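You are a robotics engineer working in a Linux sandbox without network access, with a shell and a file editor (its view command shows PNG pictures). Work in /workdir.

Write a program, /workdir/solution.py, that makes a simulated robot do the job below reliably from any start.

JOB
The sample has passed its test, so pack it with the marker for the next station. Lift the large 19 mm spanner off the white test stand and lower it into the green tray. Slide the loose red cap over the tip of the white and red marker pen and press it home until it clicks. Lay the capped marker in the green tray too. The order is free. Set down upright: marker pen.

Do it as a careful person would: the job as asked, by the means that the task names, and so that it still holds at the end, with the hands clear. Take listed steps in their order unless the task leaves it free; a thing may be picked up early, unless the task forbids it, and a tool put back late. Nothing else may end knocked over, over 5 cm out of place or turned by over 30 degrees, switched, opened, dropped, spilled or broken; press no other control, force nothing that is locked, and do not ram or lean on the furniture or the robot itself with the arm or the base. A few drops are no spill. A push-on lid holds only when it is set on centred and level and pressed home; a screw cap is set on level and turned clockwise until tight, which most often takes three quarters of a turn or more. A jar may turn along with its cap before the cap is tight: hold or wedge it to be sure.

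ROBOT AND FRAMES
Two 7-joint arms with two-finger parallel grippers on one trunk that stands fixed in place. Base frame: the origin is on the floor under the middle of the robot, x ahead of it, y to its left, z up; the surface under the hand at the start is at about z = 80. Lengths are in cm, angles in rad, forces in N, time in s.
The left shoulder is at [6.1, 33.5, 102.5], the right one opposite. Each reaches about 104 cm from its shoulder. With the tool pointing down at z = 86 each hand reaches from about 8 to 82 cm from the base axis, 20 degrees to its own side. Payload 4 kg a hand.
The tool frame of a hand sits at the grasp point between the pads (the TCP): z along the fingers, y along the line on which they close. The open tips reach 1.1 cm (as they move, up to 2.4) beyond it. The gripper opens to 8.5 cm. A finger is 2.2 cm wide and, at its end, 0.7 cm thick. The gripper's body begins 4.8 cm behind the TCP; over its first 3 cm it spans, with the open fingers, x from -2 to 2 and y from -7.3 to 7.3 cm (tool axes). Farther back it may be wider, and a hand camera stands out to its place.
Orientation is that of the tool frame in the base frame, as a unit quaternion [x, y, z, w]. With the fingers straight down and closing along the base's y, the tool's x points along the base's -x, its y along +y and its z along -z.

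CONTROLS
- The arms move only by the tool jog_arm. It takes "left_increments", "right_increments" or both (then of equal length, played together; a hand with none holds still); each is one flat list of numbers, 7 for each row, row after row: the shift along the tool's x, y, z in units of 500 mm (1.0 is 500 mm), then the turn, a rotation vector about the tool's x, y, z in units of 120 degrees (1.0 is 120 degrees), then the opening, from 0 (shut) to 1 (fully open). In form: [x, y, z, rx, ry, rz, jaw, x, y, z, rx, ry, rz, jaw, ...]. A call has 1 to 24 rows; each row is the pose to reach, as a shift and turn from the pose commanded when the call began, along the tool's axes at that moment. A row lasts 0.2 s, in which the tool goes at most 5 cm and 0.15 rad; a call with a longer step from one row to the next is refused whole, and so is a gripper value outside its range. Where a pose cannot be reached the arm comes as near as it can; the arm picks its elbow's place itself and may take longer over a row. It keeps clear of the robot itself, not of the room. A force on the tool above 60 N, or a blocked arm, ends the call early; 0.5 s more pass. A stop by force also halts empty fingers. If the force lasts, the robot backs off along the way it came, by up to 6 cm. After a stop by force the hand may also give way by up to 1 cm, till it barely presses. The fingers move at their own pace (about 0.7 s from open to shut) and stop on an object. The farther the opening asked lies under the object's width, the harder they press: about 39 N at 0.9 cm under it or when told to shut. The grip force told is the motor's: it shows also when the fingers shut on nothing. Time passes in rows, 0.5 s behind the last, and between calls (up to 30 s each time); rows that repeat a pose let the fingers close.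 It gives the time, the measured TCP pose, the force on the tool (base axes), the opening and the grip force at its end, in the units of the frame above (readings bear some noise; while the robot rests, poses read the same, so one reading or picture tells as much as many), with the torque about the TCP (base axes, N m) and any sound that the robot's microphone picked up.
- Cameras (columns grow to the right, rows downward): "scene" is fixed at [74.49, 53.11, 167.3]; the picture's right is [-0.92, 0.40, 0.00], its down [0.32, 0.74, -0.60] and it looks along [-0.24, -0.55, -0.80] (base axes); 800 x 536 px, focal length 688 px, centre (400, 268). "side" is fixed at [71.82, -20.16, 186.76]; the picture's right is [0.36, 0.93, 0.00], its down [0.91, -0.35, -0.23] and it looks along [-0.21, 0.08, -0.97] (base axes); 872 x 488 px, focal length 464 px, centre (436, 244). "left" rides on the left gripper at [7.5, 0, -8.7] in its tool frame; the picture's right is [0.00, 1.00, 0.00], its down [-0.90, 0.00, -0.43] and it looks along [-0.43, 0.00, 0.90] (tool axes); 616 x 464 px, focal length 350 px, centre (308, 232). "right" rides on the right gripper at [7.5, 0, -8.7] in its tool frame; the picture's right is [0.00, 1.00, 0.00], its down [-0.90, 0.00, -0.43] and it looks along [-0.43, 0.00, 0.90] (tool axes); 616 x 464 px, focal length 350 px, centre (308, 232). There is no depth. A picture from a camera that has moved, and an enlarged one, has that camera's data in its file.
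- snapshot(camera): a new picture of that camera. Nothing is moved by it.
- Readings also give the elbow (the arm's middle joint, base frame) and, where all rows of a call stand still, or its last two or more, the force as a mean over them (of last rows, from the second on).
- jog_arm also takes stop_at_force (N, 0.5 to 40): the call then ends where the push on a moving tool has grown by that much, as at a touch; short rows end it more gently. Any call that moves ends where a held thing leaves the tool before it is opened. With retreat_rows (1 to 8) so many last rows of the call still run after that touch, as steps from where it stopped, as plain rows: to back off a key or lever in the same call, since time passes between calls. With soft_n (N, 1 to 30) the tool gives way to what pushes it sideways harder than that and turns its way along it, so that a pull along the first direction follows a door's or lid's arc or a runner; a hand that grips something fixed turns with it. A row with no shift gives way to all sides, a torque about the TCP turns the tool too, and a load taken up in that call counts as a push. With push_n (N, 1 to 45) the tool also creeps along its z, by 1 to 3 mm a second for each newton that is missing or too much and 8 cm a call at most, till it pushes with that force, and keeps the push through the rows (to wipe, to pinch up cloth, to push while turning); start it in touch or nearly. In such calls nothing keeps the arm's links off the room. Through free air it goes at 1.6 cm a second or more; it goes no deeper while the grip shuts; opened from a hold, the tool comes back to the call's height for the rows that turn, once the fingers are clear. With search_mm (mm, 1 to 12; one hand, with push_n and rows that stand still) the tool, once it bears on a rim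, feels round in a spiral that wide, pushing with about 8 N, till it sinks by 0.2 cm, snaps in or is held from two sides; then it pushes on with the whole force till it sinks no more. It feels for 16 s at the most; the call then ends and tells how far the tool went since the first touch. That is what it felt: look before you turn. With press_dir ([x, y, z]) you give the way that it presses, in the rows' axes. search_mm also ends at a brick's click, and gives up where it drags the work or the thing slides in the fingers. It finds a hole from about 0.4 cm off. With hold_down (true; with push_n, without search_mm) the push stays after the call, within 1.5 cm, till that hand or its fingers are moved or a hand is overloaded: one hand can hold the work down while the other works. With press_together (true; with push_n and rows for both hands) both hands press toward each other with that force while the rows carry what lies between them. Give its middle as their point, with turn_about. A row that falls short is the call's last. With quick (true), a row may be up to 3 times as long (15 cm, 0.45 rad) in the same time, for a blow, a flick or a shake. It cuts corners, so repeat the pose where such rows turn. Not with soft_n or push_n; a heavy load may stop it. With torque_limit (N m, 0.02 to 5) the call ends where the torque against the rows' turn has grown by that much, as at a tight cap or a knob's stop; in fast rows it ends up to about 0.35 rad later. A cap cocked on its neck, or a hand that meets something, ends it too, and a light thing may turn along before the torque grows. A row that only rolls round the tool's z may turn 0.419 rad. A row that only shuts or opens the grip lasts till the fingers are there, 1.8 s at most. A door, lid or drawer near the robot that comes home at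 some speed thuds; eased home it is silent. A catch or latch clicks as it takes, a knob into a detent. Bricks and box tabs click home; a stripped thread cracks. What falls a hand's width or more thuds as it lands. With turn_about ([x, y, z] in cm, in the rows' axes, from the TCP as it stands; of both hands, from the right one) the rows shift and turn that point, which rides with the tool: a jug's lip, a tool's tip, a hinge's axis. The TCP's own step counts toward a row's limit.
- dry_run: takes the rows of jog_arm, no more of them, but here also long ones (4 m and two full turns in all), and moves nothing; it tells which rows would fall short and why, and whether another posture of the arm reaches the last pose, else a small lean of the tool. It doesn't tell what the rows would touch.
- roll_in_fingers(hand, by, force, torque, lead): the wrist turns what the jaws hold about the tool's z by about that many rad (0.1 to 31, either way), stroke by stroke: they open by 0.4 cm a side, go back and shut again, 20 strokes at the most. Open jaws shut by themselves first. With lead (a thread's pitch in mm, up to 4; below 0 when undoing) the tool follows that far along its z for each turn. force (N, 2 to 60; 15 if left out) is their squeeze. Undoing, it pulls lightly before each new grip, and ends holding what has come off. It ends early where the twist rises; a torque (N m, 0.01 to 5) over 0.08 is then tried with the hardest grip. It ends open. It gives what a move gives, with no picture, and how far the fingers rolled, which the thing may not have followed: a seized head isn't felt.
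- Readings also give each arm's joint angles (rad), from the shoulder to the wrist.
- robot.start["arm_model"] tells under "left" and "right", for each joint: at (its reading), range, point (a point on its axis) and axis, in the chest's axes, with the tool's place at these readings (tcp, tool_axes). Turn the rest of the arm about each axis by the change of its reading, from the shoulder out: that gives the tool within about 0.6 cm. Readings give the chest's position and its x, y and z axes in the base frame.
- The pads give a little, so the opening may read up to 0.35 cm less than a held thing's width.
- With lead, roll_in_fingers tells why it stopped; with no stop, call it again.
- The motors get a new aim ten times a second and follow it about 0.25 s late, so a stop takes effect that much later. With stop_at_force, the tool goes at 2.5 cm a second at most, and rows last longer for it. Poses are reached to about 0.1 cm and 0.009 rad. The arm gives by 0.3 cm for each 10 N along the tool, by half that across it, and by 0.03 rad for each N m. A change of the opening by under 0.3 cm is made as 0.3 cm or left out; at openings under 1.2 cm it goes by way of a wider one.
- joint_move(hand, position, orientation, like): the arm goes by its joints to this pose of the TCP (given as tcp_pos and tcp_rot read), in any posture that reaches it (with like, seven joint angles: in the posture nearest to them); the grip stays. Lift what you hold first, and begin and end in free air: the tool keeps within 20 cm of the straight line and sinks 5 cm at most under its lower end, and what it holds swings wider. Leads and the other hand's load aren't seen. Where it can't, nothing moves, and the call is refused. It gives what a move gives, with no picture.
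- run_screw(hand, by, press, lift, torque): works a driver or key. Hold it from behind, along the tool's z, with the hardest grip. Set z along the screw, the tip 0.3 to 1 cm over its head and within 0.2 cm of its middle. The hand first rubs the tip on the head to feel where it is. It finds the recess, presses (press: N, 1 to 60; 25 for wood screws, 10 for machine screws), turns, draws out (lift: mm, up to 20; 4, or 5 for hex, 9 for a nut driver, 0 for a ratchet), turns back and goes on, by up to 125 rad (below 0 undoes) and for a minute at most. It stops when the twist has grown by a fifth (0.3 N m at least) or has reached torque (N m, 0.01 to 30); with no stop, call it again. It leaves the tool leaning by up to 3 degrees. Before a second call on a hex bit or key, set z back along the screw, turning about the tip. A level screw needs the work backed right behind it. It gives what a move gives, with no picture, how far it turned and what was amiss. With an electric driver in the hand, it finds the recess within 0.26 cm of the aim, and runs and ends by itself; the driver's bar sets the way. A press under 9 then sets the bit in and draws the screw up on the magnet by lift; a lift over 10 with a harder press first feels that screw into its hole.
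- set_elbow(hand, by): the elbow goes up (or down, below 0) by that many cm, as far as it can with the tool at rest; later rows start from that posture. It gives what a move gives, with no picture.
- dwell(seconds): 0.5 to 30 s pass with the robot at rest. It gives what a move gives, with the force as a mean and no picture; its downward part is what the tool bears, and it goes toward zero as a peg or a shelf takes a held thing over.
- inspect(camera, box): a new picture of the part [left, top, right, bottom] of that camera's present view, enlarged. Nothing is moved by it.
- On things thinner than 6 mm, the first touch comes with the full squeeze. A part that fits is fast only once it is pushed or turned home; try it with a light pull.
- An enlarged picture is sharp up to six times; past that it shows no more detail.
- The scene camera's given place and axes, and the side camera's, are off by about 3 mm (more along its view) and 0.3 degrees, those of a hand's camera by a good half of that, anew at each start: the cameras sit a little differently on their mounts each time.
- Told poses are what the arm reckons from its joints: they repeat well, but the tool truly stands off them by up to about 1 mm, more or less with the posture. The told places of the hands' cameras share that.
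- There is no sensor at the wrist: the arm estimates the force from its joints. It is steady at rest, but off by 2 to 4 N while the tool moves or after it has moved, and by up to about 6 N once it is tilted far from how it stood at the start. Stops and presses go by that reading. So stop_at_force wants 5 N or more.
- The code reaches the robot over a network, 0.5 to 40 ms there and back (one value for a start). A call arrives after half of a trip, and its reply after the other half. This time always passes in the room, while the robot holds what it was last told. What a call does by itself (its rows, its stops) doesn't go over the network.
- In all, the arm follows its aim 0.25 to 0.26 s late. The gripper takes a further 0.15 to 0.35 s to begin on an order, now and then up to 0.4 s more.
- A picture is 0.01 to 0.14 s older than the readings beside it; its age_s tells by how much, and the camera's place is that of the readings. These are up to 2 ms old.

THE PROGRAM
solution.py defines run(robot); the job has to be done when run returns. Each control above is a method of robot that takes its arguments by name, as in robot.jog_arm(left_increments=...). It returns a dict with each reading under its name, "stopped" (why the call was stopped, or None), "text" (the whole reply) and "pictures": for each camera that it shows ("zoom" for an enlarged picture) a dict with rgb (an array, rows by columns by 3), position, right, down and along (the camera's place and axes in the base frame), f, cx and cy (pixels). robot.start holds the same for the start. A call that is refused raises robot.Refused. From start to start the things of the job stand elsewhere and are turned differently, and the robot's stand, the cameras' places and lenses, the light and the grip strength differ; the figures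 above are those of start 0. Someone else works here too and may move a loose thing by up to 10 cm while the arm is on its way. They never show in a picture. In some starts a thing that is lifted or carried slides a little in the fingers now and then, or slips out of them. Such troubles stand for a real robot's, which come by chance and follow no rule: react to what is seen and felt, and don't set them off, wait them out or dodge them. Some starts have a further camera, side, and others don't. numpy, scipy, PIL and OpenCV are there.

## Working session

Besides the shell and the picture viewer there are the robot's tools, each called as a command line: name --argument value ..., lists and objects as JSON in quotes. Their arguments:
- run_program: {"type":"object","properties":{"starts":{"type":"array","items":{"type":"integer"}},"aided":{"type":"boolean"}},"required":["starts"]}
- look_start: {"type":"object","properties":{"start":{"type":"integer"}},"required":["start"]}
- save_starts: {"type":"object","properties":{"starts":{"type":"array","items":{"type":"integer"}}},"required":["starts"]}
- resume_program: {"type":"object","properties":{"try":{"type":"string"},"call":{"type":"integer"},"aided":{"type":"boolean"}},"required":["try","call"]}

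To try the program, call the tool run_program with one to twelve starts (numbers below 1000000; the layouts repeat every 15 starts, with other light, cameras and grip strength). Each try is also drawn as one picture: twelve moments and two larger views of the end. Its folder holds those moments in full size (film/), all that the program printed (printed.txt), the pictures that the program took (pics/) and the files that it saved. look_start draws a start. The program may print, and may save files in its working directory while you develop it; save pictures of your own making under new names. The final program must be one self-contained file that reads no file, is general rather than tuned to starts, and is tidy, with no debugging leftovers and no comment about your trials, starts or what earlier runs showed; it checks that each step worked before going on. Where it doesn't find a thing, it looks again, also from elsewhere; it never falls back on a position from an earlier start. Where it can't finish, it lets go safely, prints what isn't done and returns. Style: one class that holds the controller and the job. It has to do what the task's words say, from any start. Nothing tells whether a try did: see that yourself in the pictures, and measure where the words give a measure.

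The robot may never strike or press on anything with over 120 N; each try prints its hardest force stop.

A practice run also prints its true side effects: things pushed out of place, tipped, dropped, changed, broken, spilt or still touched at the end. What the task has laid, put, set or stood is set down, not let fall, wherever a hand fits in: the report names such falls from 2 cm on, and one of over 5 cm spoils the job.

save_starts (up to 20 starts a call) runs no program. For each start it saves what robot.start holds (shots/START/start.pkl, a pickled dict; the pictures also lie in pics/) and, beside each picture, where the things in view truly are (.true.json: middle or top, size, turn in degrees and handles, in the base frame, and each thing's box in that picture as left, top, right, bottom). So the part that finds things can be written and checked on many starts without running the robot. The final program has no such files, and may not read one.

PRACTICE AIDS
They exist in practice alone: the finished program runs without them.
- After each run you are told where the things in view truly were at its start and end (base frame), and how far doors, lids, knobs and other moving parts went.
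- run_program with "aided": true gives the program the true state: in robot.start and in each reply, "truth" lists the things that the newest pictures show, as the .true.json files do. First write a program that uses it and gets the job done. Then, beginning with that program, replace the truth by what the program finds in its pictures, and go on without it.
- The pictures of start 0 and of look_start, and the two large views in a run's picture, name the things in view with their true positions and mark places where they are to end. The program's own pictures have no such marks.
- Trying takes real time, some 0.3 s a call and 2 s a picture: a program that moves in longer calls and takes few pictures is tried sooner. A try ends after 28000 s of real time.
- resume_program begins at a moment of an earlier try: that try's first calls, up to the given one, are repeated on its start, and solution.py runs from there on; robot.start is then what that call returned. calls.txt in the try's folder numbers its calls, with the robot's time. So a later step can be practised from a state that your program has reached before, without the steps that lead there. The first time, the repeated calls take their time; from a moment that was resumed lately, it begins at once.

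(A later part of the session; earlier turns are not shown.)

```bash
cd /workdir; cat src/a_head.py
```

```text
"""Cap the marker and pack it, with the spanner, into the green tray.

Lengths are in cm. A pose is a 4 x 4 matrix. A thing's x axis is its long one: toward
the marker's tip, the cap's closed end or the spanner's open jaw. The capped marker is
called the pen.
"""
from itertools import product

import cv2
import numpy as np
from numpy.linalg import inv, norm
from scipy import fft, ndimage
from scipy.spatial.distance import cdist
from scipy.spatial.transform import Rotation

X, Y, Z = np.eye(3)
BENCH = 80.0
AREA = np.array([[30.0, -65.0], [100.0, 75.0]])     # the part of the room that is searched
RIGHTMOST = -59                                     # the hands stay to the left of this y
CLUTTER = 11                                        # how tall unknown things are taken to be
MARGIN = 1.5                                        # room that is kept round a moving hand
SIDE = {"left": 1, "right": -1}
OTHER = {"left": "right", "right": "left"}
OPEN = 8.5
UPPER_ARM, FOREARM, HAND = 42.1, 31.4, 31.0
PLAIN_POSTURE = [0, 0.4, 0, 1.3, 0, 1.4, 0]         # joint angles with the elbow up and nothing wound
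BARRED = 1000                                       # the cost of what can't be done
STANDOFF = 12                                       # from how far a hand closes in on a thing
# Lookouts for the left camera (mirrored for the right one): its place and what it looks at.
POSTS = [((63, 12, BENCH + 42), (68, 13)), ((64, 42, BENCH + 38), (70, 48)),
         ((58, 5, BENCH + 34), (58, 0)), ((54, 8, BENCH + 36), (58, -25))]
PARKING = ((60, 41, BENCH + 40), (61, 34))

RED, GREEN, PLAIN = range(3)                        # what an outline encloses
# Round things as cylinders along x: from, to, radius, colour.
BARREL = [(-5.9, -5.1, 0.9, RED), (-5.1, 2.8, 0.9, PLAIN)]
ROUND = {
    "marker": BARREL + [(2.8, 4.9, 0.65, PLAIN), (4.9, 5.9, 0.2, RED)],
    "pen": BARREL + [(2.9, 7.3, 0.9, RED)],
    "cap": [(-2.2, 2.2, 0.9, RED)],
}
CAP_AT_NIB, CAP_HOME = 8.1, 5.1                     # places of the cap along the marker
CAP_FRONT = -0.6                                    # up to here the cap sticks out of the fingers
LYING = {"marker": 0.9, "pen": 0.9, "cap": 0.9, "spanner": 0.5}     # height of the long axis
# How lying things are gripped: the places along them, the best place, the best lean in
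# degrees, and the costs of having the camera toward +x and toward -x.
LYING_GRASPS = {"marker": (np.arange(-2, 1.6, 0.5), 0.5, 0, (0, 1)), "cap": ([0.3, 0.6], 0.6, 35, (3, 0)),
                "pen": (np.arange(1, 6), 5, 35, (0, 0.5)), "spanner": (np.arange(-7, 6, 0.5), 0, 0, (0, 0))}
TRAY = np.array([13.5, 10.0, 6.0])                  # half length, half width, height
TRAY_WALL, TRAY_FLOOR = 0.3, 0.4
PLATE_TOP, PAD_TOP, PAD_RADIUS = 83.8, 85.15, 3.05  # the test stand's plate and its rubber pad
# The test stand's measuring head and post, as balls, from the top of the pad.
STAND = np.array([(0, -1.6, 11, 1.6), (0, -1.9, 13, 1.9), (4.2, -1.3, 18.5, 3.8), (4.2, -1, 13, 2.5),
                  (8, 0, 13.5, 2.5), (12, 1.5, 13.5, 2.5), *((16, 2.8, z, 3) for z in range(7, 30, 4))])
BALANCE = 0.8                                       # where the spanner's weight bears on the pad
SEEN = {"marker": 0.14, "pen": 0.17, "cap": 0.27, "spanner": 0.15, "tray": 0.14}    # least match


def unit(v):
    return v / np.maximum(norm(v, axis=-1, keepdims=True), 1e-9)


def pose(place=(0, 0, 0), turn=(0, 0, 0)):
    """The pose (or poses) of a place and a rotation vector."""
    rotation = Rotation.from_rotvec(turn).as_matrix()
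    result = np.zeros(np.broadcast_shapes(np.shape(place)[:-1], rotation.shape[:-2]) + (4, 4))
    result[..., :3, :3], result[..., :3, 3], result[..., 3, 3] = rotation, place, 1
    return result


def turned(axis, degrees):
    return pose(turn=np.multiply.outer(np.radians(degrees), axis))


def carried(poses, points):
    """Points given in the frame of each pose, in the frame that the poses are given in."""
    return points @ np.swapaxes(poses[..., :3, :3], -1, -2) + poses[..., None, :3, 3]


def moved(change, balls):
    return np.column_stack([carried(change, balls[:, :3]), balls[:, 3]])


def raised(poses, height):
    return pose((0, 0, height)) @ poses


def backed(tools, distance):
    return tools @ pose((0, 0, -distance))


def gap_between(a, b):
    """The distance and the angle in degrees between poses."""
    change = inv(a) @ b
    cosine = (np.trace(change, axis1=-2, axis2=-1) - 2) / 2
    return norm(change[..., :3, 3], axis=-1), np.degrees(np.arccos(np.clip(cosine, -1, 1)))


def swing(start, end):
    """The shortest turn from one direction to another, as a rotation vector."""
    axis = np.cross(start, end)
    return unit(axis) * np.arctan2(norm(axis), start @ end)


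def stands(thing):
    return thing[2, 0] > 0.8


def hand_balls(opening):
    """The gripper, its camera and the wrist as balls (x, y, z, radius) in the tool's frame."""
    tip, half = finger_tip(opening), opening / 2
    finger = [(x, half + 0.35, tip - z, 0.45) for x in (-0.65, 0.65) for z in (0.45, 1.8, 3.2)]
    finger += [(0, half + 1.2, tip - 4.8, 1.4), (0, 3.2 + 0.6 * half, tip - 6.6, 1.4),
               (0, 4.8 + 0.25 * half, -6.5, 1.5), (0, 3.4, -8.5, 2.0), (6, 2.2, -15.5, 3.0)]
    body = [(0, 0, -8.5, 3.6), (0, 0, -12, 3.9), (-4.2, 0, -9.2, 2.0), (-4.2, 0, -11.5, 2.0),
            (8, 0, -10, 2.4), *((0, 0, -z, 4.7) for z in range(16, 35, 4))]
    return np.vstack([finger, np.multiply(finger, (1, -1, 1, 1)), body])


def finger_tip(opening):
    return 2.4 - 1.3 * (opening / OPEN) ** 2


def thing_balls(name):
    if name == "spanner":
        return np.array([(*point[:2], 0, 0.35) for point in OUTLINES[name][0][::2]])
    start, end = ROUND[name][0][0], ROUND[name][-1][1]
    return np.array([(x, 0, 0, 0.9) for x in np.linspace(start + 0.9, end - 0.9, 7)])


def project(picture, points):
    """Pixel places of points; not a number behind the camera."""
    local = (points - picture["position"]) @ picture["axes"]
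    scale = picture["f"] / np.where(local[..., 2:] > 1, local[..., 2:], np.nan)
    return local[..., :2] * scale + (picture["cx"] - 0.5, picture["cy"] - 0.5)


def sample(image, pixels):
    """The image's values at a 2-D array of pixel places; not a number outside it."""
    pixels = np.nan_to_num(pixels, nan=-9).astype(np.float32)
    return cv2.remap(image, pixels, None, cv2.INTER_LINEAR, borderValue=(np.nan,) * 4)


def outline(name):
    """Points, tangents, colours and part numbers along a thing's edges.

    The edges run anticlockwise round what they enclose, as seen from the thing's +z.
    Of the rims of a round thing, only the half on that side is given.
    """
    def arc(centre, first, second, start, end, count):
        angles = np.radians(np.linspace(start, end, count + 1))[:, None]
        return centre + first * np.cos(angles) + second * np.sin(angles)

    parts = []
    for start, end, radius, colour in ROUND.get(name, ()):
        edge = np.linspace((start, -radius, 0), (end, -radius, 0), 5 + int(2 * (end - start)))
        sides = [edge, edge[::-1] * (1, -1, 1)]
        rim = 0.94 * radius
        rims = [arc(s * X, rim * Z, way * rim * Y, -70, 70, 2 + int(7 * radius))
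                for s, way in ((start, -1), (end, 1)) if colour == RED]
        groups = [[stroke] for stroke in sides + rims] if rims and end - start > 2 else [sides + rims]
        parts += [(colour, strokes) for strokes in groups]
    if name == "spanner":
        shaft = np.linspace((-9.5, 0.52, 0), (7, 0.78, 0), 21)
        half = [shaft[:11], shaft[10:], arc(10.65 * X, 2 * X, 2 * Y, 55, 160, 10)]
        ring = [arc(-11.45 * X + 0.15 * Z, 1.43 * X, 1.43 * Y, a, a + 90, 5) for a in range(45, 360, 90)]
        root = arc(11.1 * X, X, Y, 115, 245, 7)
        parts = [(PLAIN, [stroke]) for stroke in (*half, *(h * (1, -1, 1) for h in half), *ring, root)]
    if name == "tray":
        corners = np.array([(1, 1), (-1, 1), (-1, -1), (1, -1)]) * TRAY[:2]
        parts = [(GREEN, [np.linspace((*corners[i - 1], z), (*corners[i], z), 13) for z in (0, TRAY[2])])
                 for i in range(4)]
    rows = [((a + b) / 2, unit(b - a), colour, number)
            for number, (colour, strokes) in enumerate(parts)
            for stroke in strokes for a, b in zip(stroke, stroke[1:])]
    return [np.array(column) for column in zip(*rows)]


OUTLINES = {name: outline(name) for name in (*LYING, "tray")}


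def prepared(picture):
    """A picture with its layers: redness, greenness and the doubled direction of its edges."""
    r, g, b = cv2.split(cv2.GaussianBlur(picture["rgb"].astype(np.float32), (0, 0), 0.7))
    shades = cv2.merge([np.log(r + g + b + 60), np.log((g + 20) / (r + 20))])
    shades -= cv2.GaussianBlur(shades, (0, 0), 2.5)
    slope = np.gradient(shades, axis=1) + 1j * np.gradient(shades, axis=0)
    power = (abs(slope) ** 2).sum(axis=-1).astype(np.float32)
    edges = (slope ** 2).sum(axis=-1) / (power / 2 + cv2.GaussianBlur(power, (0, 0), 2.5) + 0.015 ** 2)
    layers = np.dstack([np.clip(3.5 * (r - np.maximum(g, b)) / (r + 40) - 0.1, 0, 1),
                        np.clip(8 * (g - np.maximum(r, b)) / (g + 30) - 0.5, 0, 1),
                        edges.real, edges.imag]).astype(np.float32)
    axes = np.column_stack([picture[key] for key in ("right", "down", "along")])
    return dict(picture, layers={0: layers}, axes=axes)


def blurred(picture, pixels):
    """The picture's layers blurred by about so many pixels, and the blur that was used."""
    blur = 2.0 ** np.clip(np.round(np.log2(pixels)), 0, 5)
    if blur not in picture["layers"]:
        picture["layers"][blur] = cv2.GaussianBlur(picture["layers"][0], (0, 0), blur)
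    return picture["layers"][blur], blur


def evidence(name, poses, picture, slack):
    """How well each outline point, at each pose, lies on an edge of its kind (up to 1)."""
    points, tangents, colours, _ = OUTLINES[name]
    if name in ROUND:
        eye = carried(inv(poses), picture["position"][None])[:, 0]
        poses = poses @ pose(turn=np.outer(np.arctan2(-eye[:, 1], eye[:, 2]), X))
        # An end that faces the camera is bounded by the far half of its rim.
        first, last = ROUND[name][0][0], ROUND[name][-1][1]
        facing = np.isclose(points[:, 0], np.clip(eye[:, :1], first, last))
        mirror = np.where(facing[..., None], (1, 1, -1), 1)
        points, tangents = points * mirror, tangents * mirror
    pixels = project(picture, carried(poses, points))
    along = unit(project(picture, carried(poses, points + 0.1 * tangents)) - pixels)
    distance = np.median(norm(poses[:, :3, 3] - picture["position"], axis=1))
    layers, blur = blurred(picture, slack * picture["f"] / distance)
    across = along[..., ::-1] * (-1, 1)
    step = sample(layers, pixels - 1.5 * blur * across) - sample(layers, pixels + 1.5 * blur * across)
    edge = sample(layers, pixels)[..., 2:] @ (1, -1j) * (across @ (1, 1j)) ** 2
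    return np.choose(colours, (step[..., RED], step[..., GREEN], edge.real * blur ** 0.3))


def pooled(views):
    """The mean over the views that show a point, counting for less where they are few."""
    return np.nansum(views, axis=0) / (np.isfinite(views).sum(axis=0) + 0.5)


def combined(parts, weights=None):
    """One score from those of a thing's parts, which is high only where all are seen."""
    return np.exp(np.average(np.log(np.maximum(parts, 0) + 0.03), axis=0, weights=weights)) - 0.03


def match(name, poses, pictures, slack=0.1, up_to=np.inf):
    """How well the pictures show the thing, up to a place along its x, at each pose.

    Some of its parts may lie outside the pictures.
    """
    views = [evidence(name, poses, picture, slack) for picture in pictures]
    points, _, _, parts = OUTLINES[name]
    used = points[:, 0] < up_to
    members = used & (parts == np.unique(parts[used])[:, None])
    members = members / members.sum(axis=1, keepdims=True)
    in_view = members @ np.isfinite(views).any(axis=0).T + 1e-6
    return combined(members @ pooled(views).T / in_view, in_view) * np.minimum(in_view.mean(axis=0) / 0.6, 1) ** 2


def fit(name, guess, pictures, spread, slack=0.4, up_to=np.inf):
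    """The pose near the guess that matches best; spread is per axis, in cm and degrees."""
    random = np.random.default_rng(0)
    spread = np.array(spread) * np.repeat((1, np.pi / 180), 3)
    mean, cover = np.zeros(6), np.eye(6)
    for step in np.geomspace(slack, 0.05, 14):
        draws = np.clip(random.multivariate_normal(mean, cover, 160), -4, 4)
        scores = match(name, guess @ pose(*np.hsplit(draws * spread, 2)), pictures, step, up_to)
        best = draws[np.argsort(0.0005 * (draws ** 2).sum(axis=1) - scores)[:20]]
        cover = 0.3 * cover + 0.7 * (best - mean).T @ (best - mean) / len(best)
        mean = best.mean(axis=0)
    return guess @ pose(*np.hsplit(mean * spread, 2))


def level_grid(cell, height, area=AREA):
    axes = [np.arange(low, high, cell) for low, high in area.T]
    return np.stack(np.meshgrid(*axes, height, indexing="ij"), axis=-1)


def patches(pictures, colour, height, area):
    """Where the patches of a colour would be if they were at that height."""
    places = []
    for picture in pictures:
        mask = (picture["layers"][0][..., colour] > 0.5).astype(np.uint8)
        _, _, stats, centres = cv2.connectedComponentsWithStats(mask)
        for count, centre in zip(stats[1:, cv2.CC_STAT_AREA], centres[1:]):
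            ray = picture["axes"] @ (*(centre + 0.5 - (picture["cx"], picture["cy"])), picture["f"])
            size = (height - picture["position"][2]) / ray[2]
            place = picture["position"] + size * ray
            sized = 0.15 < count * size ** 2 < 30 if colour == RED else count * size ** 2 > 60
            if (size > 0 and sized and (np.clip(place[:2], *area) == place[:2]).all()
                    and all(norm(place - known) > 0.4 for known in places)):
                places.append(place)
    return places


def spanner_guesses(pictures, height, area, cell=0.4):
    """The level poses at that height where the edges of all pictures best form a spanner."""
    grid = level_grid(cell, height, area)[:, :, 0]
    views = []
    for picture in pictures:
        pixels = project(picture, grid)
        layers, _ = blurred(picture, 0.15 * picture["f"] / max(picture["position"][2] - height, 5))
        edges = sample(layers, pixels)[..., 2:] @ (1, 1j)
        normal = np.sqrt(edges).conj()
        slope = [(normal * (np.gradient(pixels, axis=i) @ (1, 1j))).real for i in (0, 1)]
        views.append(abs(edges) * np.exp(2j * np.arctan2(slope[1], slope[0])))
    size = [fft.next_fast_len(n) for n in grid.shape[:2]]
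    spectrum = fft.fft2(pooled(views).astype(np.complex64), size)
    points, tangents, _, parts = OUTLINES["spanner"]
    headings = np.arange(0, 360, 3)
    scores = []
    for spin in np.exp(1j * np.radians(headings)):
        places = np.round(points @ (1, 1j, 0) * spin / cell)
        stencils = np.zeros((parts.max() + 1, *size), np.complex64)
        np.add.at(stencils, (parts, places.real.astype(int), places.imag.astype(int)),
                  -(tangents @ (1, 1j, 0) * spin) ** 2 / np.bincount(parts)[parts])
        scores.append(combined(fft.ifft2(spectrum * fft.fft2(stencils).conj()).real))
    scores = np.array(scores)[:, :len(grid), :grid.shape[1]]
    best = scores.max(axis=0)
    peaks = np.argwhere(best == ndimage.maximum_filter(best, 9))
    peaks = peaks[np.argsort(-best[tuple(peaks.T)])[:6]]
    return [pose(grid[i, j]) @ turned(Z, headings[scores[:, i, j].argmax()]) for i, j in peaks]


def guesses(name, pictures, area):
    """Poses in the area at which the pictures may show the thing."""
    if name == "spanner":
        return [guess for height in (0.8, 2.5, 4.2, 5.9)
                for guess in spanner_guesses(pictures, BENCH + height, area)]
    if name == "tray":
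        return [pose((*place[:2], BENCH)) @ turned(Z, heading) for heading in range(0, 180, 15)
                for place in patches(pictures, GREEN, BENCH + TRAY[2] / 2, area)]
    found = []
    headings = turned(Z, np.arange(0, 360, 15 if name == "cap" else 5))
    for start, end, _, colour in ROUND[name]:
        if colour == RED:
            middle = pose((-(start + end) / 2, 0, 0))
            for height in (1.0, 2.8, 4.6):
                for place in patches(pictures, RED, BENCH + height, area):
                    found.extend(pose(place) @ headings @ middle)
            for place in patches(pictures, RED, BENCH + (start + end) / 2 - ROUND[name][0][0], area):
                found.append(pose(place) @ turned(Y, -90) @ middle)
    return found


def hollowness(cap, picture):
    """How much darker the middle of the cap's end at -x is than its rim (0 for the closed end)."""
    radii = np.array([0.15, 0.3, 0.45, 0.8])[:, None, None]
    rings = radii * turned(X, np.arange(0, 360, 15))[:, :3, 2] + ROUND["cap"][0][0] * X
    red = sample(picture["rgb"][..., 0].astype(np.float32), project(picture, carried(cap, rings)))
    return 1 - np.percentile(red[:3], 25) / np.median(red[3])


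def tray_pixels(picture, tray):
    """Which pixels show the tray."""
    corners = np.array(list(product((-1, 1), (-1, 1), (0, 1)))) * (TRAY + 0.5)
    pixels = project(picture, carried(tray, corners))
    hull = np.zeros(picture["rgb"].shape[:2], np.uint8)
    if np.isfinite(pixels).all():
        cv2.fillConvexPoly(hull, cv2.convexHull(pixels.astype(np.int32)), 1)
    return (hull > 0) & (picture["layers"][0][..., GREEN] > 0.5)


def bare_pixels(picture, seeds):
    """Which pixels show the bare bench: those joined to the seeds by an even, like colour."""
    shades = np.log(cv2.GaussianBlur(picture["rgb"].astype(np.float32), (0, 0), 1.2) + 20)
    pixels = project(picture, seeds[None])
    seen = np.isfinite(sample(shades, pixels)[0, :, 0])
    if seen.sum() < 30:
        return np.zeros(shades.shape[:2], bool)
    at = tuple(np.round(pixels[0, seen]).astype(int).T[::-1])
    shades -= np.median(shades[at], axis=0)
    light = shades.mean(axis=-1)
    slope = np.hypot(*np.gradient(light - cv2.GaussianBlur(light, (0, 0), 4)))
    like = (norm(shades - light[..., None], axis=-1) < 0.06) & (light > -0.7) & (slope < 0.008)
    labels, _ = ndimage.label(ndimage.binary_opening(like, iterations=2))
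    seeded = np.bincount(labels[at], minlength=labels.max() + 1) >= min(0.08 * seen.sum(), 25)
    return ndimage.binary_dilation(seeded[labels] & (labels > 0), iterations=2)


def seen_through(pictures, masks, points):
    """Whether at least two of the pictures have their mask behind each point of a grid."""
    rows = points.reshape(len(points), -1, 3)
    votes = sum(sample(mask.astype(np.float32), project(picture, rows)) > 0.5
                for picture, mask in zip(pictures, masks))
    return votes.reshape(points.shape[:-1]) >= 2
```

```bash
cd /workdir; wc src/*.py; head -c 29000 src/b_job.py
```

```text
  376  2585 18848 src/a_head.py
  884  5269 46081 src/b_job.py
   71   602  4839 src/hooks.py
    7    14   154 src/x_cap.py
 1338  8470 69922 total


class Packer:
    """The controller and the job. A step that doesn't work out raises RuntimeError."""

    def __init__(self, robot):
        self.robot = robot
        self.now = robot.start
        self.opening = {hand: min(self.now[hand + "_width"], OPEN) for hand in SIDE}
        self.shoulder = {
            hand: self.now["chest position"]
            + np.dot(self.now["arm_model"][hand]["point"][1], self.now["chest axes"]) for hand in SIDE}
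        self.first_pictures = {name: prepared(p) for name, p in self.now["pictures"].items()}
        self.first_tools = {hand: self.tool(hand) for hand in SIDE}
        self.held = dict.fromkeys(SIDE)     # hand -> the name of what it holds
        self.grip = {}                      # hand -> that thing's pose in the tool's frame
        self.rests = {}                     # name -> pose, of the things whose place is known
        self.lost = {}                      # name -> where it was last, of the others
        self.set_down = set()               # what was set down by hand, rather than let fall
        self.failed = []                    # tool poses that didn't work out
        self.capped = False
        self.clicked = False
        self.pad = None                     # the top of the test stand's pad
        self.bare = None                    # map of the bare bench
        self.front = None                   # x of its front edge
        self.field = None                   # distances to the things that stand on it

    # ---- Moving ----

    def tool(self, hand):
        turn = Rotation.from_quat(self.now[hand + "_tcp_rot"]).as_rotvec()
        return pose(self.now[hand + "_tcp_pos"], turn)

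    def held_pose(self, hand):
        return self.tool(hand) @ self.grip[hand]

    def rows(self, hand, path):
        steps = inv(self.tool(hand)) @ np.array(path)
        turns = Rotation.from_matrix(steps[:, :3, :3]).as_rotvec() / np.radians(120)
        jaws = np.full((len(steps), 1), self.opening[hand] / OPEN)
        return {hand + "_increments": np.hstack([steps[:, :3, 3] / 50, turns, jaws]).ravel().tolist()}

    def jog(self, hand, path, **options):
        """Play a path, a pose a row. Returns why it was stopped, if it was."""
        for first in range(0, len(path), 22):
            rows = path[first:first + 22]
            self.now = self.robot.jog_arm(**self.rows(hand, rows), **options)
            heard = "".join(self.now["text"].split("heard")[1:])
            self.clicked |= "snap" in heard or "click" in heard
            self.check_holds()
            if self.now["stopped"]:
                return self.now["stopped"]
            distance, angle = gap_between(self.tool(hand), rows[-1])
            if "out of reach" in self.now["text"] and (distance > 0.7 or angle > 3):
                return "out of reach"
        return None

    def check_holds(self):
        for hand, name in self.held.items():
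            if name and self.now[hand + "_width"] < 0.8:
                self.held[hand] = None
                self.lost[name] = self.held_pose(hand)[:3, 3]
                raise RuntimeError(f"the {name} slipped out of the {hand} hand")

    def follow(self, hand, path):
        """Play a path; if it is stopped, come a little way back along it."""
        passed = np.vstack([[self.tool(hand)], path])
        trouble = self.jog(hand, path)
        if trouble:
            reached = np.argmin(np.add(*gap_between(self.tool(hand), passed)))
            self.jog(hand, self.line(hand, self.tool(hand), passed[max(reached - 3, 0)], 1.2))
            raise RuntimeError(f"the {hand} arm didn't get there ({trouble})")

    def posture(self, hand, tools):
        """The arm's stretch, its wrist's bend and roll and its upper arm's lean, with the elbow up."""
        arm = backed(tools, HAND)[..., :3, 3] - self.shoulder[hand]
        stretch, line = norm(arm, axis=-1, keepdims=True), unit(arm)
        cosine = np.clip((FOREARM ** 2 + stretch ** 2 - UPPER_ARM ** 2) / (2 * FOREARM * stretch), -1, 1)
        forearm = line * cosine - unit(Z - line * line[..., 2:]) * np.sqrt(1 - cosine ** 2)
        x, y, z = np.einsum("...ji,...j->i...", tools[..., :3, :3], forearm)
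        lean = ((arm - FOREARM * forearm) * unit(line * (1, 1, 0))).sum(axis=-1) / UPPER_ARM
        return stretch[..., 0], np.arccos(np.clip(z, -1, 1)), abs(np.arctan2(y, x)), lean

    def strain(self, hand, tools):
        """A cost that grows toward the limits of the arm."""
        stretch, bend, roll, lean = self.posture(hand, tools)
        excess = [(stretch - 66) / 7, (40 - stretch) / 5, (bend - 1.75) / 0.3, (0.45 - bend) / 0.25,
                  (roll - 1.6) / 1.5, (roll - 2.3) / 0.35, (0.3 - lean) / 0.2]
        beyond = (stretch > 71.8) | (bend > 2.0) | (roll > 2.85)
        return (np.maximum(excess, 0) ** 2).sum(axis=0) + BARRED * beyond

    def line(self, hand, start, end, pace):
        """Poses along a straight line; the hand rolls the way round that its wrist allows."""
        lean = swing(start[:3, 2], end[:3, 2])
        rest = inv(pose(turn=lean) @ start) @ end
        short = np.arctan2(rest[1, 0], rest[0, 0])
        paths = []
        for roll in (short, short - np.copysign(2 * np.pi, short)):
            turn = np.hypot(norm(lean), roll)
            count = max(norm(end[:3, 3] - start[:3, 3]) / pace, turn / min(pace / 20, 0.125))
            shares = np.linspace(0, 1, int(count) + 2)[1:, None]
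            paths.append(pose(turn=shares * lean) @ start @ pose(turn=shares * roll * Z))
            paths[-1][:, :3, 3] = start[:3, 3] + shares * (end - start)[:3, 3]
            if abs(roll) < 0.3 or self.posture(hand, paths[-1])[2].max() < 2.85:
                return paths[-1]
        return paths[0]

    def move(self, hand, goal, pace=1.2):
        self.follow(hand, self.line(hand, self.tool(hand), goal, pace))

    def feel(self, hand, goal, pace=0.5):
        """Move straight toward the goal until something is touched. Returns the way left."""
        for _ in range(3):
            start = self.tool(hand)
            if not self.jog(hand, self.line(hand, start, goal, pace), stop_at_force=6):
                return 0.0
            rest = gap_between(self.tool(hand), goal)[0]
            if rest < 1 or gap_between(start, self.tool(hand))[0] < 0.6:
                break
        return rest

    def set_opening(self, hand, opening):
        self.opening[hand] = opening
        self.jog(hand, [self.tool(hand)])

    # ---- Keeping clear ----

    def tray_depth(self, points):
        """How far inside the tray's inner walls points are, seen from above."""
        if "tray" not in self.rests:
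            return np.full(points.shape[:-1], -99.0)
        local = carried(inv(self.rests["tray"]), points)
        return (TRAY[:2] - TRAY_WALL - abs(local[..., :2])).min(axis=-1)

    def room(self, points):
        """The distance from points to what stands fixed on the bench."""
        if self.field is None:
            return np.full(points.shape[:-1], 99.0)
        cells = np.moveaxis(points - (*AREA[0], BENCH + 0.5), -1, 0)
        room = ndimage.map_coordinates(self.field, cells, order=1, mode="nearest")
        return np.maximum(room, self.tray_depth(points) + 1)

    def loose_balls(self, without=None):
        return [moved(thing, thing_balls(name))
                for name, thing in self.rests.items() if name in LYING and name != without]

    def balls(self, hand, opening=None):
        """The hand and what it holds as balls in the tool's frame."""
        balls = hand_balls(opening or max(self.opening[hand], self.now[hand + "_width"]))
        if self.held[hand]:
            balls = np.vstack([balls, moved(self.grip[hand], thing_balls(self.held[hand]))])
        return balls

    def crowding(self, hand, tools, opening=None, target=None, low=False, alone=False):
        """By how much the hand at each pose lacks its margin to the things round it.

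        The target is not kept clear of, nor is the other arm if alone; low lets the hand
        come down to the bench.
        """
        balls = self.balls(hand, opening)
        points = carried(tools, balls[:, :3])
        height = points[..., 2] - BENCH
        wall = np.hypot(abs(self.tray_depth(points) + TRAY_WALL / 2) - TRAY_WALL / 2,
                        np.maximum(height - TRAY[2], 0))
        room = np.min([height + low * MARGIN, wall, self.room(points), points[..., 1] - RIGHTMOST], axis=0)
        others = self.loose_balls(target)
        if self.pad is not None:
            others.append(STAND + (*self.pad, 0))
        if not alone:
            mate = OTHER[hand]
            wrist = backed(self.tool(mate), HAND)[:3, 3]
            others.append(moved(self.tool(mate), self.balls(mate)) + (0, 0, 0, 1))
            others.append(np.linspace((*wrist, 8), (*self.now[mate + "_elbow"], 8), 5))
        if others:
            others = np.vstack(others)
            gaps = cdist(points.reshape(-1, 3), others[:, :3]) - others[:, 3]
            room = np.minimum(room, gaps.min(axis=1).reshape(room.shape))
        return np.maximum(MARGIN - (room - balls[:, 3]).min(axis=-1), 0)

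    def ways(self, hand, goal):
        """Paths up, over (straight or in a bow) and down to the goal."""
        start = self.tool(hand)
        pace = 2.0 if self.held[hand] else 3.2
        for height in min(start[2, 3], goal[2, 3]) + np.array([0, 2, 4, 6, 8, 11, 14, 18, 23]):
            first, last = (raised(end, max(height - end[2, 3], 0)) for end in (start, goal))
            up, over, down = (self.line(hand, a, b, pace)
                              for a, b in ((start, first), (first, last), (last, goal)))
            aside = np.outer(np.sin(np.linspace(0, np.pi, len(over) + 1)[1:]),
                             np.cross((last - first)[:3, 3], Z))
            for bow in (0, 0.15, -0.15, 0.3, -0.3):
                yield np.vstack([up, pose(bow * aside) @ over, down])
            if not self.held[hand] and height in (start[2, 3], start[2, 3] + 8):
                home = self.home(hand)
                yield np.vstack([up, self.line(hand, first, home, pace), self.line(hand, home, goal, pace)])

    def home(self, hand):
        return pose((50, 26 * SIDE[hand], BENCH + 26)) @ turned(X, 180)

    def route(self, hand, goal, onward=(), careful=True):
        """The best path to the goal that the arm can follow; careful ones touch nothing."""
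        ends = np.array([self.tool(hand), goal])
        at_ends = self.crowding(hand, ends)
        options = []
        for path in self.ways(hand, goal):
            places = path[:, :3, 3]
            crowding = self.crowding(hand, path)
            allowed = ((cdist(places, ends[:, :3, 3]) < 8) * at_ends).max(axis=1) + 0.2
            if careful and (crowding > np.maximum(allowed, MARGIN - 0.3)).any():
                continue
            cost = (3 * (crowding ** 2).sum() + 3 * (self.strain(hand, path) >= BARRED).sum()
                    + 0.03 * norm(np.diff(places, axis=0), axis=1).sum())
            if self.held[hand]:
                # Keep a load low and over the bench, with room for it to sag.
                load = (path @ self.grip[hand])[:, :3, 3]
                cost += 0.1 * load[:, 2].max() + 0.05 * np.maximum(self.front + 8 - load[:, 0], 0).sum()
                if self.held[hand] == "spanner":
                    cost += 0.2 * (self.crowding(hand, raised(path, -4)) ** 2).sum()
            options.append((cost, path))
        options.sort(key=lambda option: option[0])
        for _, path in options[:2] + options[4:12:6]:
            picks = np.unique(np.linspace(0, len(path) - 1, 23).round().astype(int))
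            if "short" not in self.robot.dry_run(**self.rows(hand, [*path[picks], *onward]))["text"]:
                return path
        return None

    def untwist(self, hand):
        """Bring an arm whose joints have wound up into a plain posture. Returns whether it did."""
        joints = np.array(self.now[hand + "_joint angles"])
        if abs(joints[[0, 2, 4]]).max() < 1.8 and abs(joints[6]) < 2.8:
            return False
        home, tool = self.home(hand), self.tool(hand)
        path = self.route(hand, raised(tool, max(home[2, 3] - tool[2, 3], 0)))
        if path is None:
            return False
        self.follow(hand, path)
        self.now = self.robot.joint_move(
            hand=hand, position=home[:3, 3].tolist(), like=PLAIN_POSTURE,
            orientation=Rotation.from_matrix(home[:3, :3]).as_quat().tolist())
        self.check_holds()
        return True

    def go(self, hand, goal):
        path = self.route(hand, goal)
        if path is None and self.untwist(hand):
            path = self.route(hand, goal)
        if path is None and not self.held[hand]:
            path = self.route(hand, goal, careful=False)
        if path is None:
            raise RuntimeError(f"the {hand} hand has no free way")
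        self.follow(hand, path)

    def misgiving(self, tools):
        """A cost for being like poses that didn't work out."""
        gaps = [gap_between(failed, tools) for failed in self.failed]
        return sum(4 * np.exp(-(distance / 2) ** 2 - (angle / 15) ** 2) for distance, angle in gaps)

    def approach(self, hand, tools, standoffs, costs, limit=25, **clearance):
        """Go to the standoff of the best of these poses. Returns its index, or None if none is good."""
        distance, angle = gap_between(self.tool(hand), standoffs)
        costs = (costs + self.strain(hand, tools) + self.strain(hand, standoffs) / 3
                 + self.misgiving(tools) + distance / 200 + angle / 400)
        best = np.argsort(costs)[:1500]
        for share, weight in ((0, 2), (0.3, 1), (0.6, 1), (1, 1)):
            passing = tools[best] + share * (standoffs[best] - tools[best])
            costs[best] += weight * self.crowding(hand, passing, low=True, **clearance) ** 2
        best = best[np.argsort(costs[best])]
        for index in best[[rank for rank in (0, 1, 4, 12, 30, 70) if rank < len(best)]]:
            if costs[index] > limit:
                break
            path = self.route(hand, standoffs[index], [tools[index]])
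            if path is None and index == best[0] and self.untwist(hand):
                path = self.route(hand, standoffs[index], [tools[index]])
            if path is not None:
                self.follow(hand, path)
                return index
        return None

    def make_way(self, hand, point):
        """Take a hand out of the way of the other one, which is to work at the point."""
        if not self.held[hand]:
            self.park(hand)
        elif SIDE[hand] * (self.tool(hand)[1, 3] - point[1]) < 17:
            ahead, aside, up = np.array(list(product((7, 11, 15), (19, 23, 28), (6, 9, 13, 19)))).T
            tools = np.tile(self.tool(hand), (len(up), 1, 1))
            tools[:, :3, 3] = np.column_stack([self.front + ahead, point[1] + SIDE[hand] * aside, BENCH + up])
            self.approach(hand, tools, tools, up / 6 + abs(ahead - 12) / 8 + abs(aside - 23) / 8)

    # ---- Looking ----

    def camera(self, hand):
        """The present place and lens of a hand's camera."""
        first = self.first_pictures[hand]
        change = self.tool(hand) @ inv(self.first_tools[hand])
        return dict(first, position=carried(change, first["position"][None])[0],
                    axes=change[:3, :3] @ first["axes"])

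    def snapshot(self, camera):
        return prepared(self.robot.snapshot(camera=camera)["pictures"][camera])

    def look(self, point, radius, hands=SIDE):
        """Pictures of the point's surroundings from each hand's camera that has it in view."""
        pictures = []
        for hand in hands:
            camera = self.camera(hand)
            size = np.array(camera["rgb"].shape[1::-1])
            pixel = project(camera, point)
            if not ((pixel > 0) & (pixel < size)).all():
                continue
            half = radius * camera["f"] / norm(point - camera["position"])
            if half > size[1] / 2.5:
                pictures.append(self.snapshot(hand))
            else:
                box = np.clip([pixel - half, pixel + half], 0, size).astype(int).ravel().tolist()
                pictures.append(prepared(self.robot.inspect(camera=hand, box=box)["pictures"]["zoom"]))
        return pictures

    def aiming(self, hand, eye, target):
        """The tool's pose at which its camera looks from the eye at the target."""
        along = unit(np.subtract(target, eye))
        right = unit(np.cross(along, Z + unit((eye - self.shoulder[hand]) * (1, 1, 0))))
        first = self.first_pictures[hand]
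        wanted, known = pose(eye), pose(first["position"])
        wanted[:3, :3] = np.column_stack([right, np.cross(along, right), along])
        known[:3, :3] = first["axes"]
        return wanted @ inv(known) @ self.first_tools[hand]

    def take_post(self, hand, eye, target):
        """Bring an empty hand's camera to a lookout given for the left side."""
        mirror = (1, SIDE[hand], 1)
        goal = self.aiming(hand, np.multiply(eye, mirror), np.multiply((*target, BENCH), mirror))
        if gap_between(self.tool(hand), goal)[0] > 1:
            self.opening[hand] = OPEN
            self.go(hand, goal)

    def park(self, hand):
        if not self.held[hand]:
            self.take_post(hand, *PARKING)

    def watch(self, hand, point, distances=(33, 42, 52, 62), leans=(10, 22, 35, 50), sides=range(0, 360, 30)):
        """Point an empty hand's camera at the point, from as near and as steeply as it can."""
        distance, lean, side = np.array(list(product(distances, leans, sides))).T
        eyes = point + distance[:, None] * (turned(Z, side) @ turned(Y, lean))[:, :3, 2]
        tools = np.array([self.aiming(hand, eye, point) for eye in eyes])
        crossed = np.maximum(24 - SIDE[hand] * (eyes[:, 1] - self.tool(OTHER[hand])[1, 3]), 0)
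        self.opening[hand] = OPEN
        return self.approach(hand, tools, tools, distance / 20 + lean / 40 + crossed / 3) is not None

    def sweep(self, posts):
        """Pictures from the empty hands at each of these lookouts and from their parking places."""
        pictures = []
        for hand in SIDE:
            if not self.held[hand]:
                for eye, target in posts:
                    self.take_post(hand, eye, target)
                    pictures.append(self.snapshot(hand))
                self.park(hand)
                pictures.append(self.snapshot(hand))
        return pictures

    def ground(self, points):
        """The height of the highest known surface below each point."""
        level = BENCH + TRAY_FLOOR * (self.tray_depth(points) > 0)
        off = 0 if self.pad is None else norm((points - self.pad)[..., :2], axis=-1)
        for radius, top in ((12, PLATE_TOP), (PAD_RADIUS + 1.3, PAD_TOP)):
            level[(off < radius) & (points[..., 2] > top - 0.3)] = top
        return level

    def refined(self, name, guess, pictures):
        """The resting pose near a guess that fits the pictures best."""
        if name == "tray":
            return fit(name, guess, pictures, (2.5, 2.5, 0, 0, 0, 8), 2.0)
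        if stands(guess):
            height = self.ground(guess[None, :3, 3] * (1, 1, 0))[0] - ROUND[name][0][0]
            return fit(name, raised(guess, height - guess[2, 3]), pictures, (0, 0.4, 0.4, 0, 0, 0))
        free = fit(name, guess, pictures, (0.4, 0.4, 0.5, 0, 2, 8 if name == "cap" else 3))
        height = self.ground(free[None, :3, 3])[0] + LYING[name]
        level = pose((*free[:2, 3], height), np.arctan2(free[1, 0], free[0, 0]) * Z)
        level = fit(name, level, pictures, (0.4, 0.3, 0, 0, 0, 2), 0.3)
        scores = match(name, np.array([level, free]), pictures)
        above = moved(free, thing_balls(name))[:, 2] - height
        propped = name != "cap" and height < PLATE_TOP and above.max() > 1.2 and above.min() > -0.6
        return free if propped and scores[1] > 1.25 * scores[0] else level

    def search(self, name, pictures, area=AREA):
        """Note where the pictures show the thing at rest. Returns whether they do."""
        known = self.rests.pop(name, None)
        if known is not None:
            self.lost[name] = known[:3, 3]
        if not pictures:
            return False
        poses = np.array(guesses(name, pictures, area)).reshape(-1, 4, 4)
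        if name != "tray" and self.field is not None:
            places = poses[:, :3, 3]
            if name in ROUND:
                places = places * (1, 1, 0) + (BENCH + 1) * Z
            on_bench = (places[:, 0] > self.front - 2) & (self.room(places) > 0)
            poses = poses[on_bench | (self.tray_depth(places) > 0)]
        starts = [] if known is None else [known]
        slack = 2.0 if name == "tray" else 0.35
        scores = np.concatenate([[]] + [match(name, poses[i:i + 2000], pictures, slack)
                                        for i in range(0, len(poses), 2000)])
        for guess in poses[np.argsort(-scores)[:60]]:
            apart = [gap_between(guess, start) for start in starts]
            if len(starts) < 4 and all(distance > 1.5 or angle > 20 for distance, angle in apart):
                starts.append(guess)
        fits = np.array([self.refined(name, start, pictures) for start in starts]).reshape(-1, 4, 4)
        scores = [match(name, found[None], pictures, 0.5 if name == "tray" else 0.15)[0] for found in fits]
        if max(scores, default=0) < SEEN[name]:
            return False
        self.rests[name] = fits[np.argmax(np.greater(scores, 0.93 * max(scores)))]
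        return True

    def look_for(self, name, pictures=None):
        """Search round the place where the thing was last. Returns whether it is there."""
        point = self.rests[name][:3, 3] if name in self.rests else self.lost[name]
        area = point[:2] + np.array([[-25], [25]])
        return self.search(name, pictures or self.look(point, 20), area)

    def find(self, name):
        """Make sure that the thing's place is known, looking from elsewhere if need be."""
        if name in self.rests:
            return
        if name in self.lost:
            point = self.lost[name] = np.append(self.lost[name][:2], BENCH + 2)
            for hand in sorted(SIDE, key=lambda hand: -SIDE[hand] * point[1]):
                if not self.held[hand]:
                    if name != "tray":
                        self.make_way(OTHER[hand], point)
                    if self.watch(hand, point, (38, 46, 56)) and self.look_for(name):
                        return
        for posts in (POSTS[:1], POSTS[1:]):
            if self.search(name, self.sweep(posts)):
                return
        raise RuntimeError(f"the {name} is nowhere to be seen")

    def find_mouth(self, hand):
        """Look along the lying cap to tell its open end from its closed one."""
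        cap = self.rests["cap"]
        heading = np.degrees(np.arctan2(cap[1, 0], cap[0, 0]))
        sides = heading + np.add.outer((0, 180), (0, -15, 15, -30, 30)).ravel()
        if not self.watch(hand, cap[:3, 3], (22, 28, 36, 46), (45, 55), sides):
            raise RuntimeError("the cap's ends can't be seen")
        pictures = self.look(cap[:3, 3], 6, [hand])
        if not self.look_for("cap", pictures):
            raise RuntimeError("the cap isn't where it was")
        cap = self.rests["cap"]
        if not stands(cap):
            if (pictures[0]["position"] - cap[:3, 3]) @ cap[:3, 0] > 0:
                cap = cap @ turned(Z, 180)
            self.rests["cap"] = cap if hollowness(cap, pictures[0]) > 0.25 else cap @ turned(Z, 180)

    def slid(self, hand, pictures, up_to=np.inf):
        """The pose that the held thing has slid to between the pads, or None if it isn't seen."""
        name, guess = self.held[hand], self.held_pose(hand)
        fits = np.array([fit(name, guess, pictures, (size, 0.1, 0.6 * size, 0, 8 * size, 0.4), size / 2, up_to)
                         for size in (0.25, 0.7, 1.4)])
        scores = match(name, fits, pictures, 0.1, up_to)
        return fits[np.argmax(scores > 0.9 * scores.max())] if scores.max() > 0.7 * SEEN[name] else None

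    def note_grip(self, hand, thing):
        """Note the held thing's pose, brought into the plane midway between the pads."""
        grip = inv(self.tool(hand)) @ thing
        grip[:3, :3] = pose(turn=swing(grip[:3, 0], unit(grip[:3, 0] * (1, 0, 1))))[:3, :3] @ grip[:3, :3]
        grip[1, 3] = 0
        if self.held[hand] in ROUND:
            grip[:3, 1] = -np.copysign(Y, grip[0, 0])
            grip[:3, 2] = np.cross(grip[:3, 0], grip[:3, 1])
        self.grip[hand] = grip

    def look_in_hand(self, hand, pictures=None):
        """Measure the held thing's pose anew. Returns whether it is seen."""
        thing = self.slid(hand, pictures or [self.snapshot(hand)])
        if thing is not None:
            self.note_grip(hand, thing)
        return thing is not None

    def survey(self):
        """Find the things of the job and map what else stands on the bench."""
        pictures = [self.first_pictures[hand] for hand in SIDE] + self.sweep(POSTS[:1])
        for name in ("tray", "cap", "marker", "spanner"):
            if not self.search(name, pictures):
                self.attempt(self.find, name)
        spanner = self.rests.get("spanner")
        if spanner is not None and spanner[2, 3] > PLATE_TOP:
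            self.pad = np.append(spanner[:2, 3] + BALANCE * spanner[:2, 0], PAD_TOP)
        self.map_bench(pictures + [self.snapshot(name) for name in self.first_pictures if name not in SIDE])

    def map_bench(self, pictures):
        """Carve away all the space through which the bare bench or the tray is seen."""
        cells = level_grid(1.0, BENCH)[:, :, 0]
        small = np.vstack(self.loose_balls("spanner") or [(55, 0, BENCH)])[:, :2]
        off = cdist(cells.reshape(-1, 3)[:, :2], small).min(axis=1).reshape(cells.shape[:2])
        seeds = off < 4
        for _ in range(2):
            masks = [bare_pixels(picture, cells[seeds]) for picture in pictures]
            self.bare = seen_through(pictures, masks, cells) | (off < 2.5)
            self.front = cells[np.argmax(self.bare.sum(axis=1) > 15), 0, 0]
            by_tray = (abs(self.tray_depth(cells) + 7) < 4) & (abs(cells[..., 0] - self.front - 10) < 7)
            seeds = ndimage.binary_erosion(self.bare) | by_tray
        if "tray" in self.rests:
            masks = [mask | tray_pixels(picture, self.rests["tray"]) for picture, mask in zip(pictures, masks)]
        voxels = level_grid(1.0, BENCH + np.arange(CLUTTER) + 0.5)
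        filled = np.cumprod(~seen_through(pictures, masks, voxels), axis=2).astype(bool)
        filled[~filled[:, :, 2] | (off < 2.5) | (cells[..., 0] < self.front + 2)] = False
        filled[self.tray_depth(cells) > -2] = False
        if self.pad is not None:
            by_spanner = (abs(carried(inv(self.rests["spanner"]), cells)[..., :2]) < (17, 8)).all(axis=-1)
            filled[by_spanner, int(PLATE_TOP - BENCH - 1):] = False
        self.bare = ndimage.binary_closing(self.bare, iterations=2) & ~filled[:, :, 0]
        self.bare |= (self.tray_depth(cells) > -2) & (cells[..., 0] >= self.front)
        self.field = ndimage.distance_transform_edt(~np.pad(filled, ((0, 0), (0, 0), (0, 15)))) - 0.5

    def open_bench(self):
        """A map of how far each place on the bench is from its edge and from anything on it."""
        cells = level_grid(1.0, BENCH)[:, :, 0]
        free = self.bare & (self.tray_depth(cells) < -1)
        for balls in self.loose_balls():
            free &= (cdist(cells.reshape(-1, 3)[:, :2], balls[:, :2]).min(axis=1) > 1.5).reshape(free.shape)
        return cells, ndimage.distance_transform_edt(free)

    # ---- Picking up and setting down ----

    def grasps(self, name):
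        """Tool poses from which the resting thing can be gripped, and what speaks against each."""
        thing = self.rests[name]
        down = turned(X, 180)
        if stands(thing):
            heading, lean = np.array(list(product(range(0, 360, 15), range(-45, 46, 5)))).T
            tools = thing @ pose((ROUND[name][-1][1] - 1.3, 0, 0)) @ turned(Y, 90) @ turned(Z, heading)
            return backed(tools @ turned(Y, lean) @ down, 1.1), ((lean - 15) / 16) ** 2
        stations, best_station, best_lean, heading_costs = LYING_GRASPS[name]
        station, flipped, lean, roll = np.array(list(product(
            stations, (0, 1), range(-45, 46, 5), range(-32, 33, 8)))).T
        tools = (thing @ pose(np.outer(station, X)) @ turned(X, roll) @ turned(Y, lean)
                 @ turned(Z, 180 * flipped) @ down)
        # The tips go as far past the thing's axis as the ground below allows.
        propped = 0.7 * (abs(thing[2, 0]) > 0.01)
        headroom = np.minimum(tools[:, 2, 3] - self.ground(tools[:, :3, 3]), 1.7 + propped) - 0.1
        tilt = abs(tools[:, 2, :3])
        past = np.minimum((headroom - 1.1 * tilt[:, 0] - 1.6 * tilt[:, 1]) / tilt[:, 2], 1.2 + p
```

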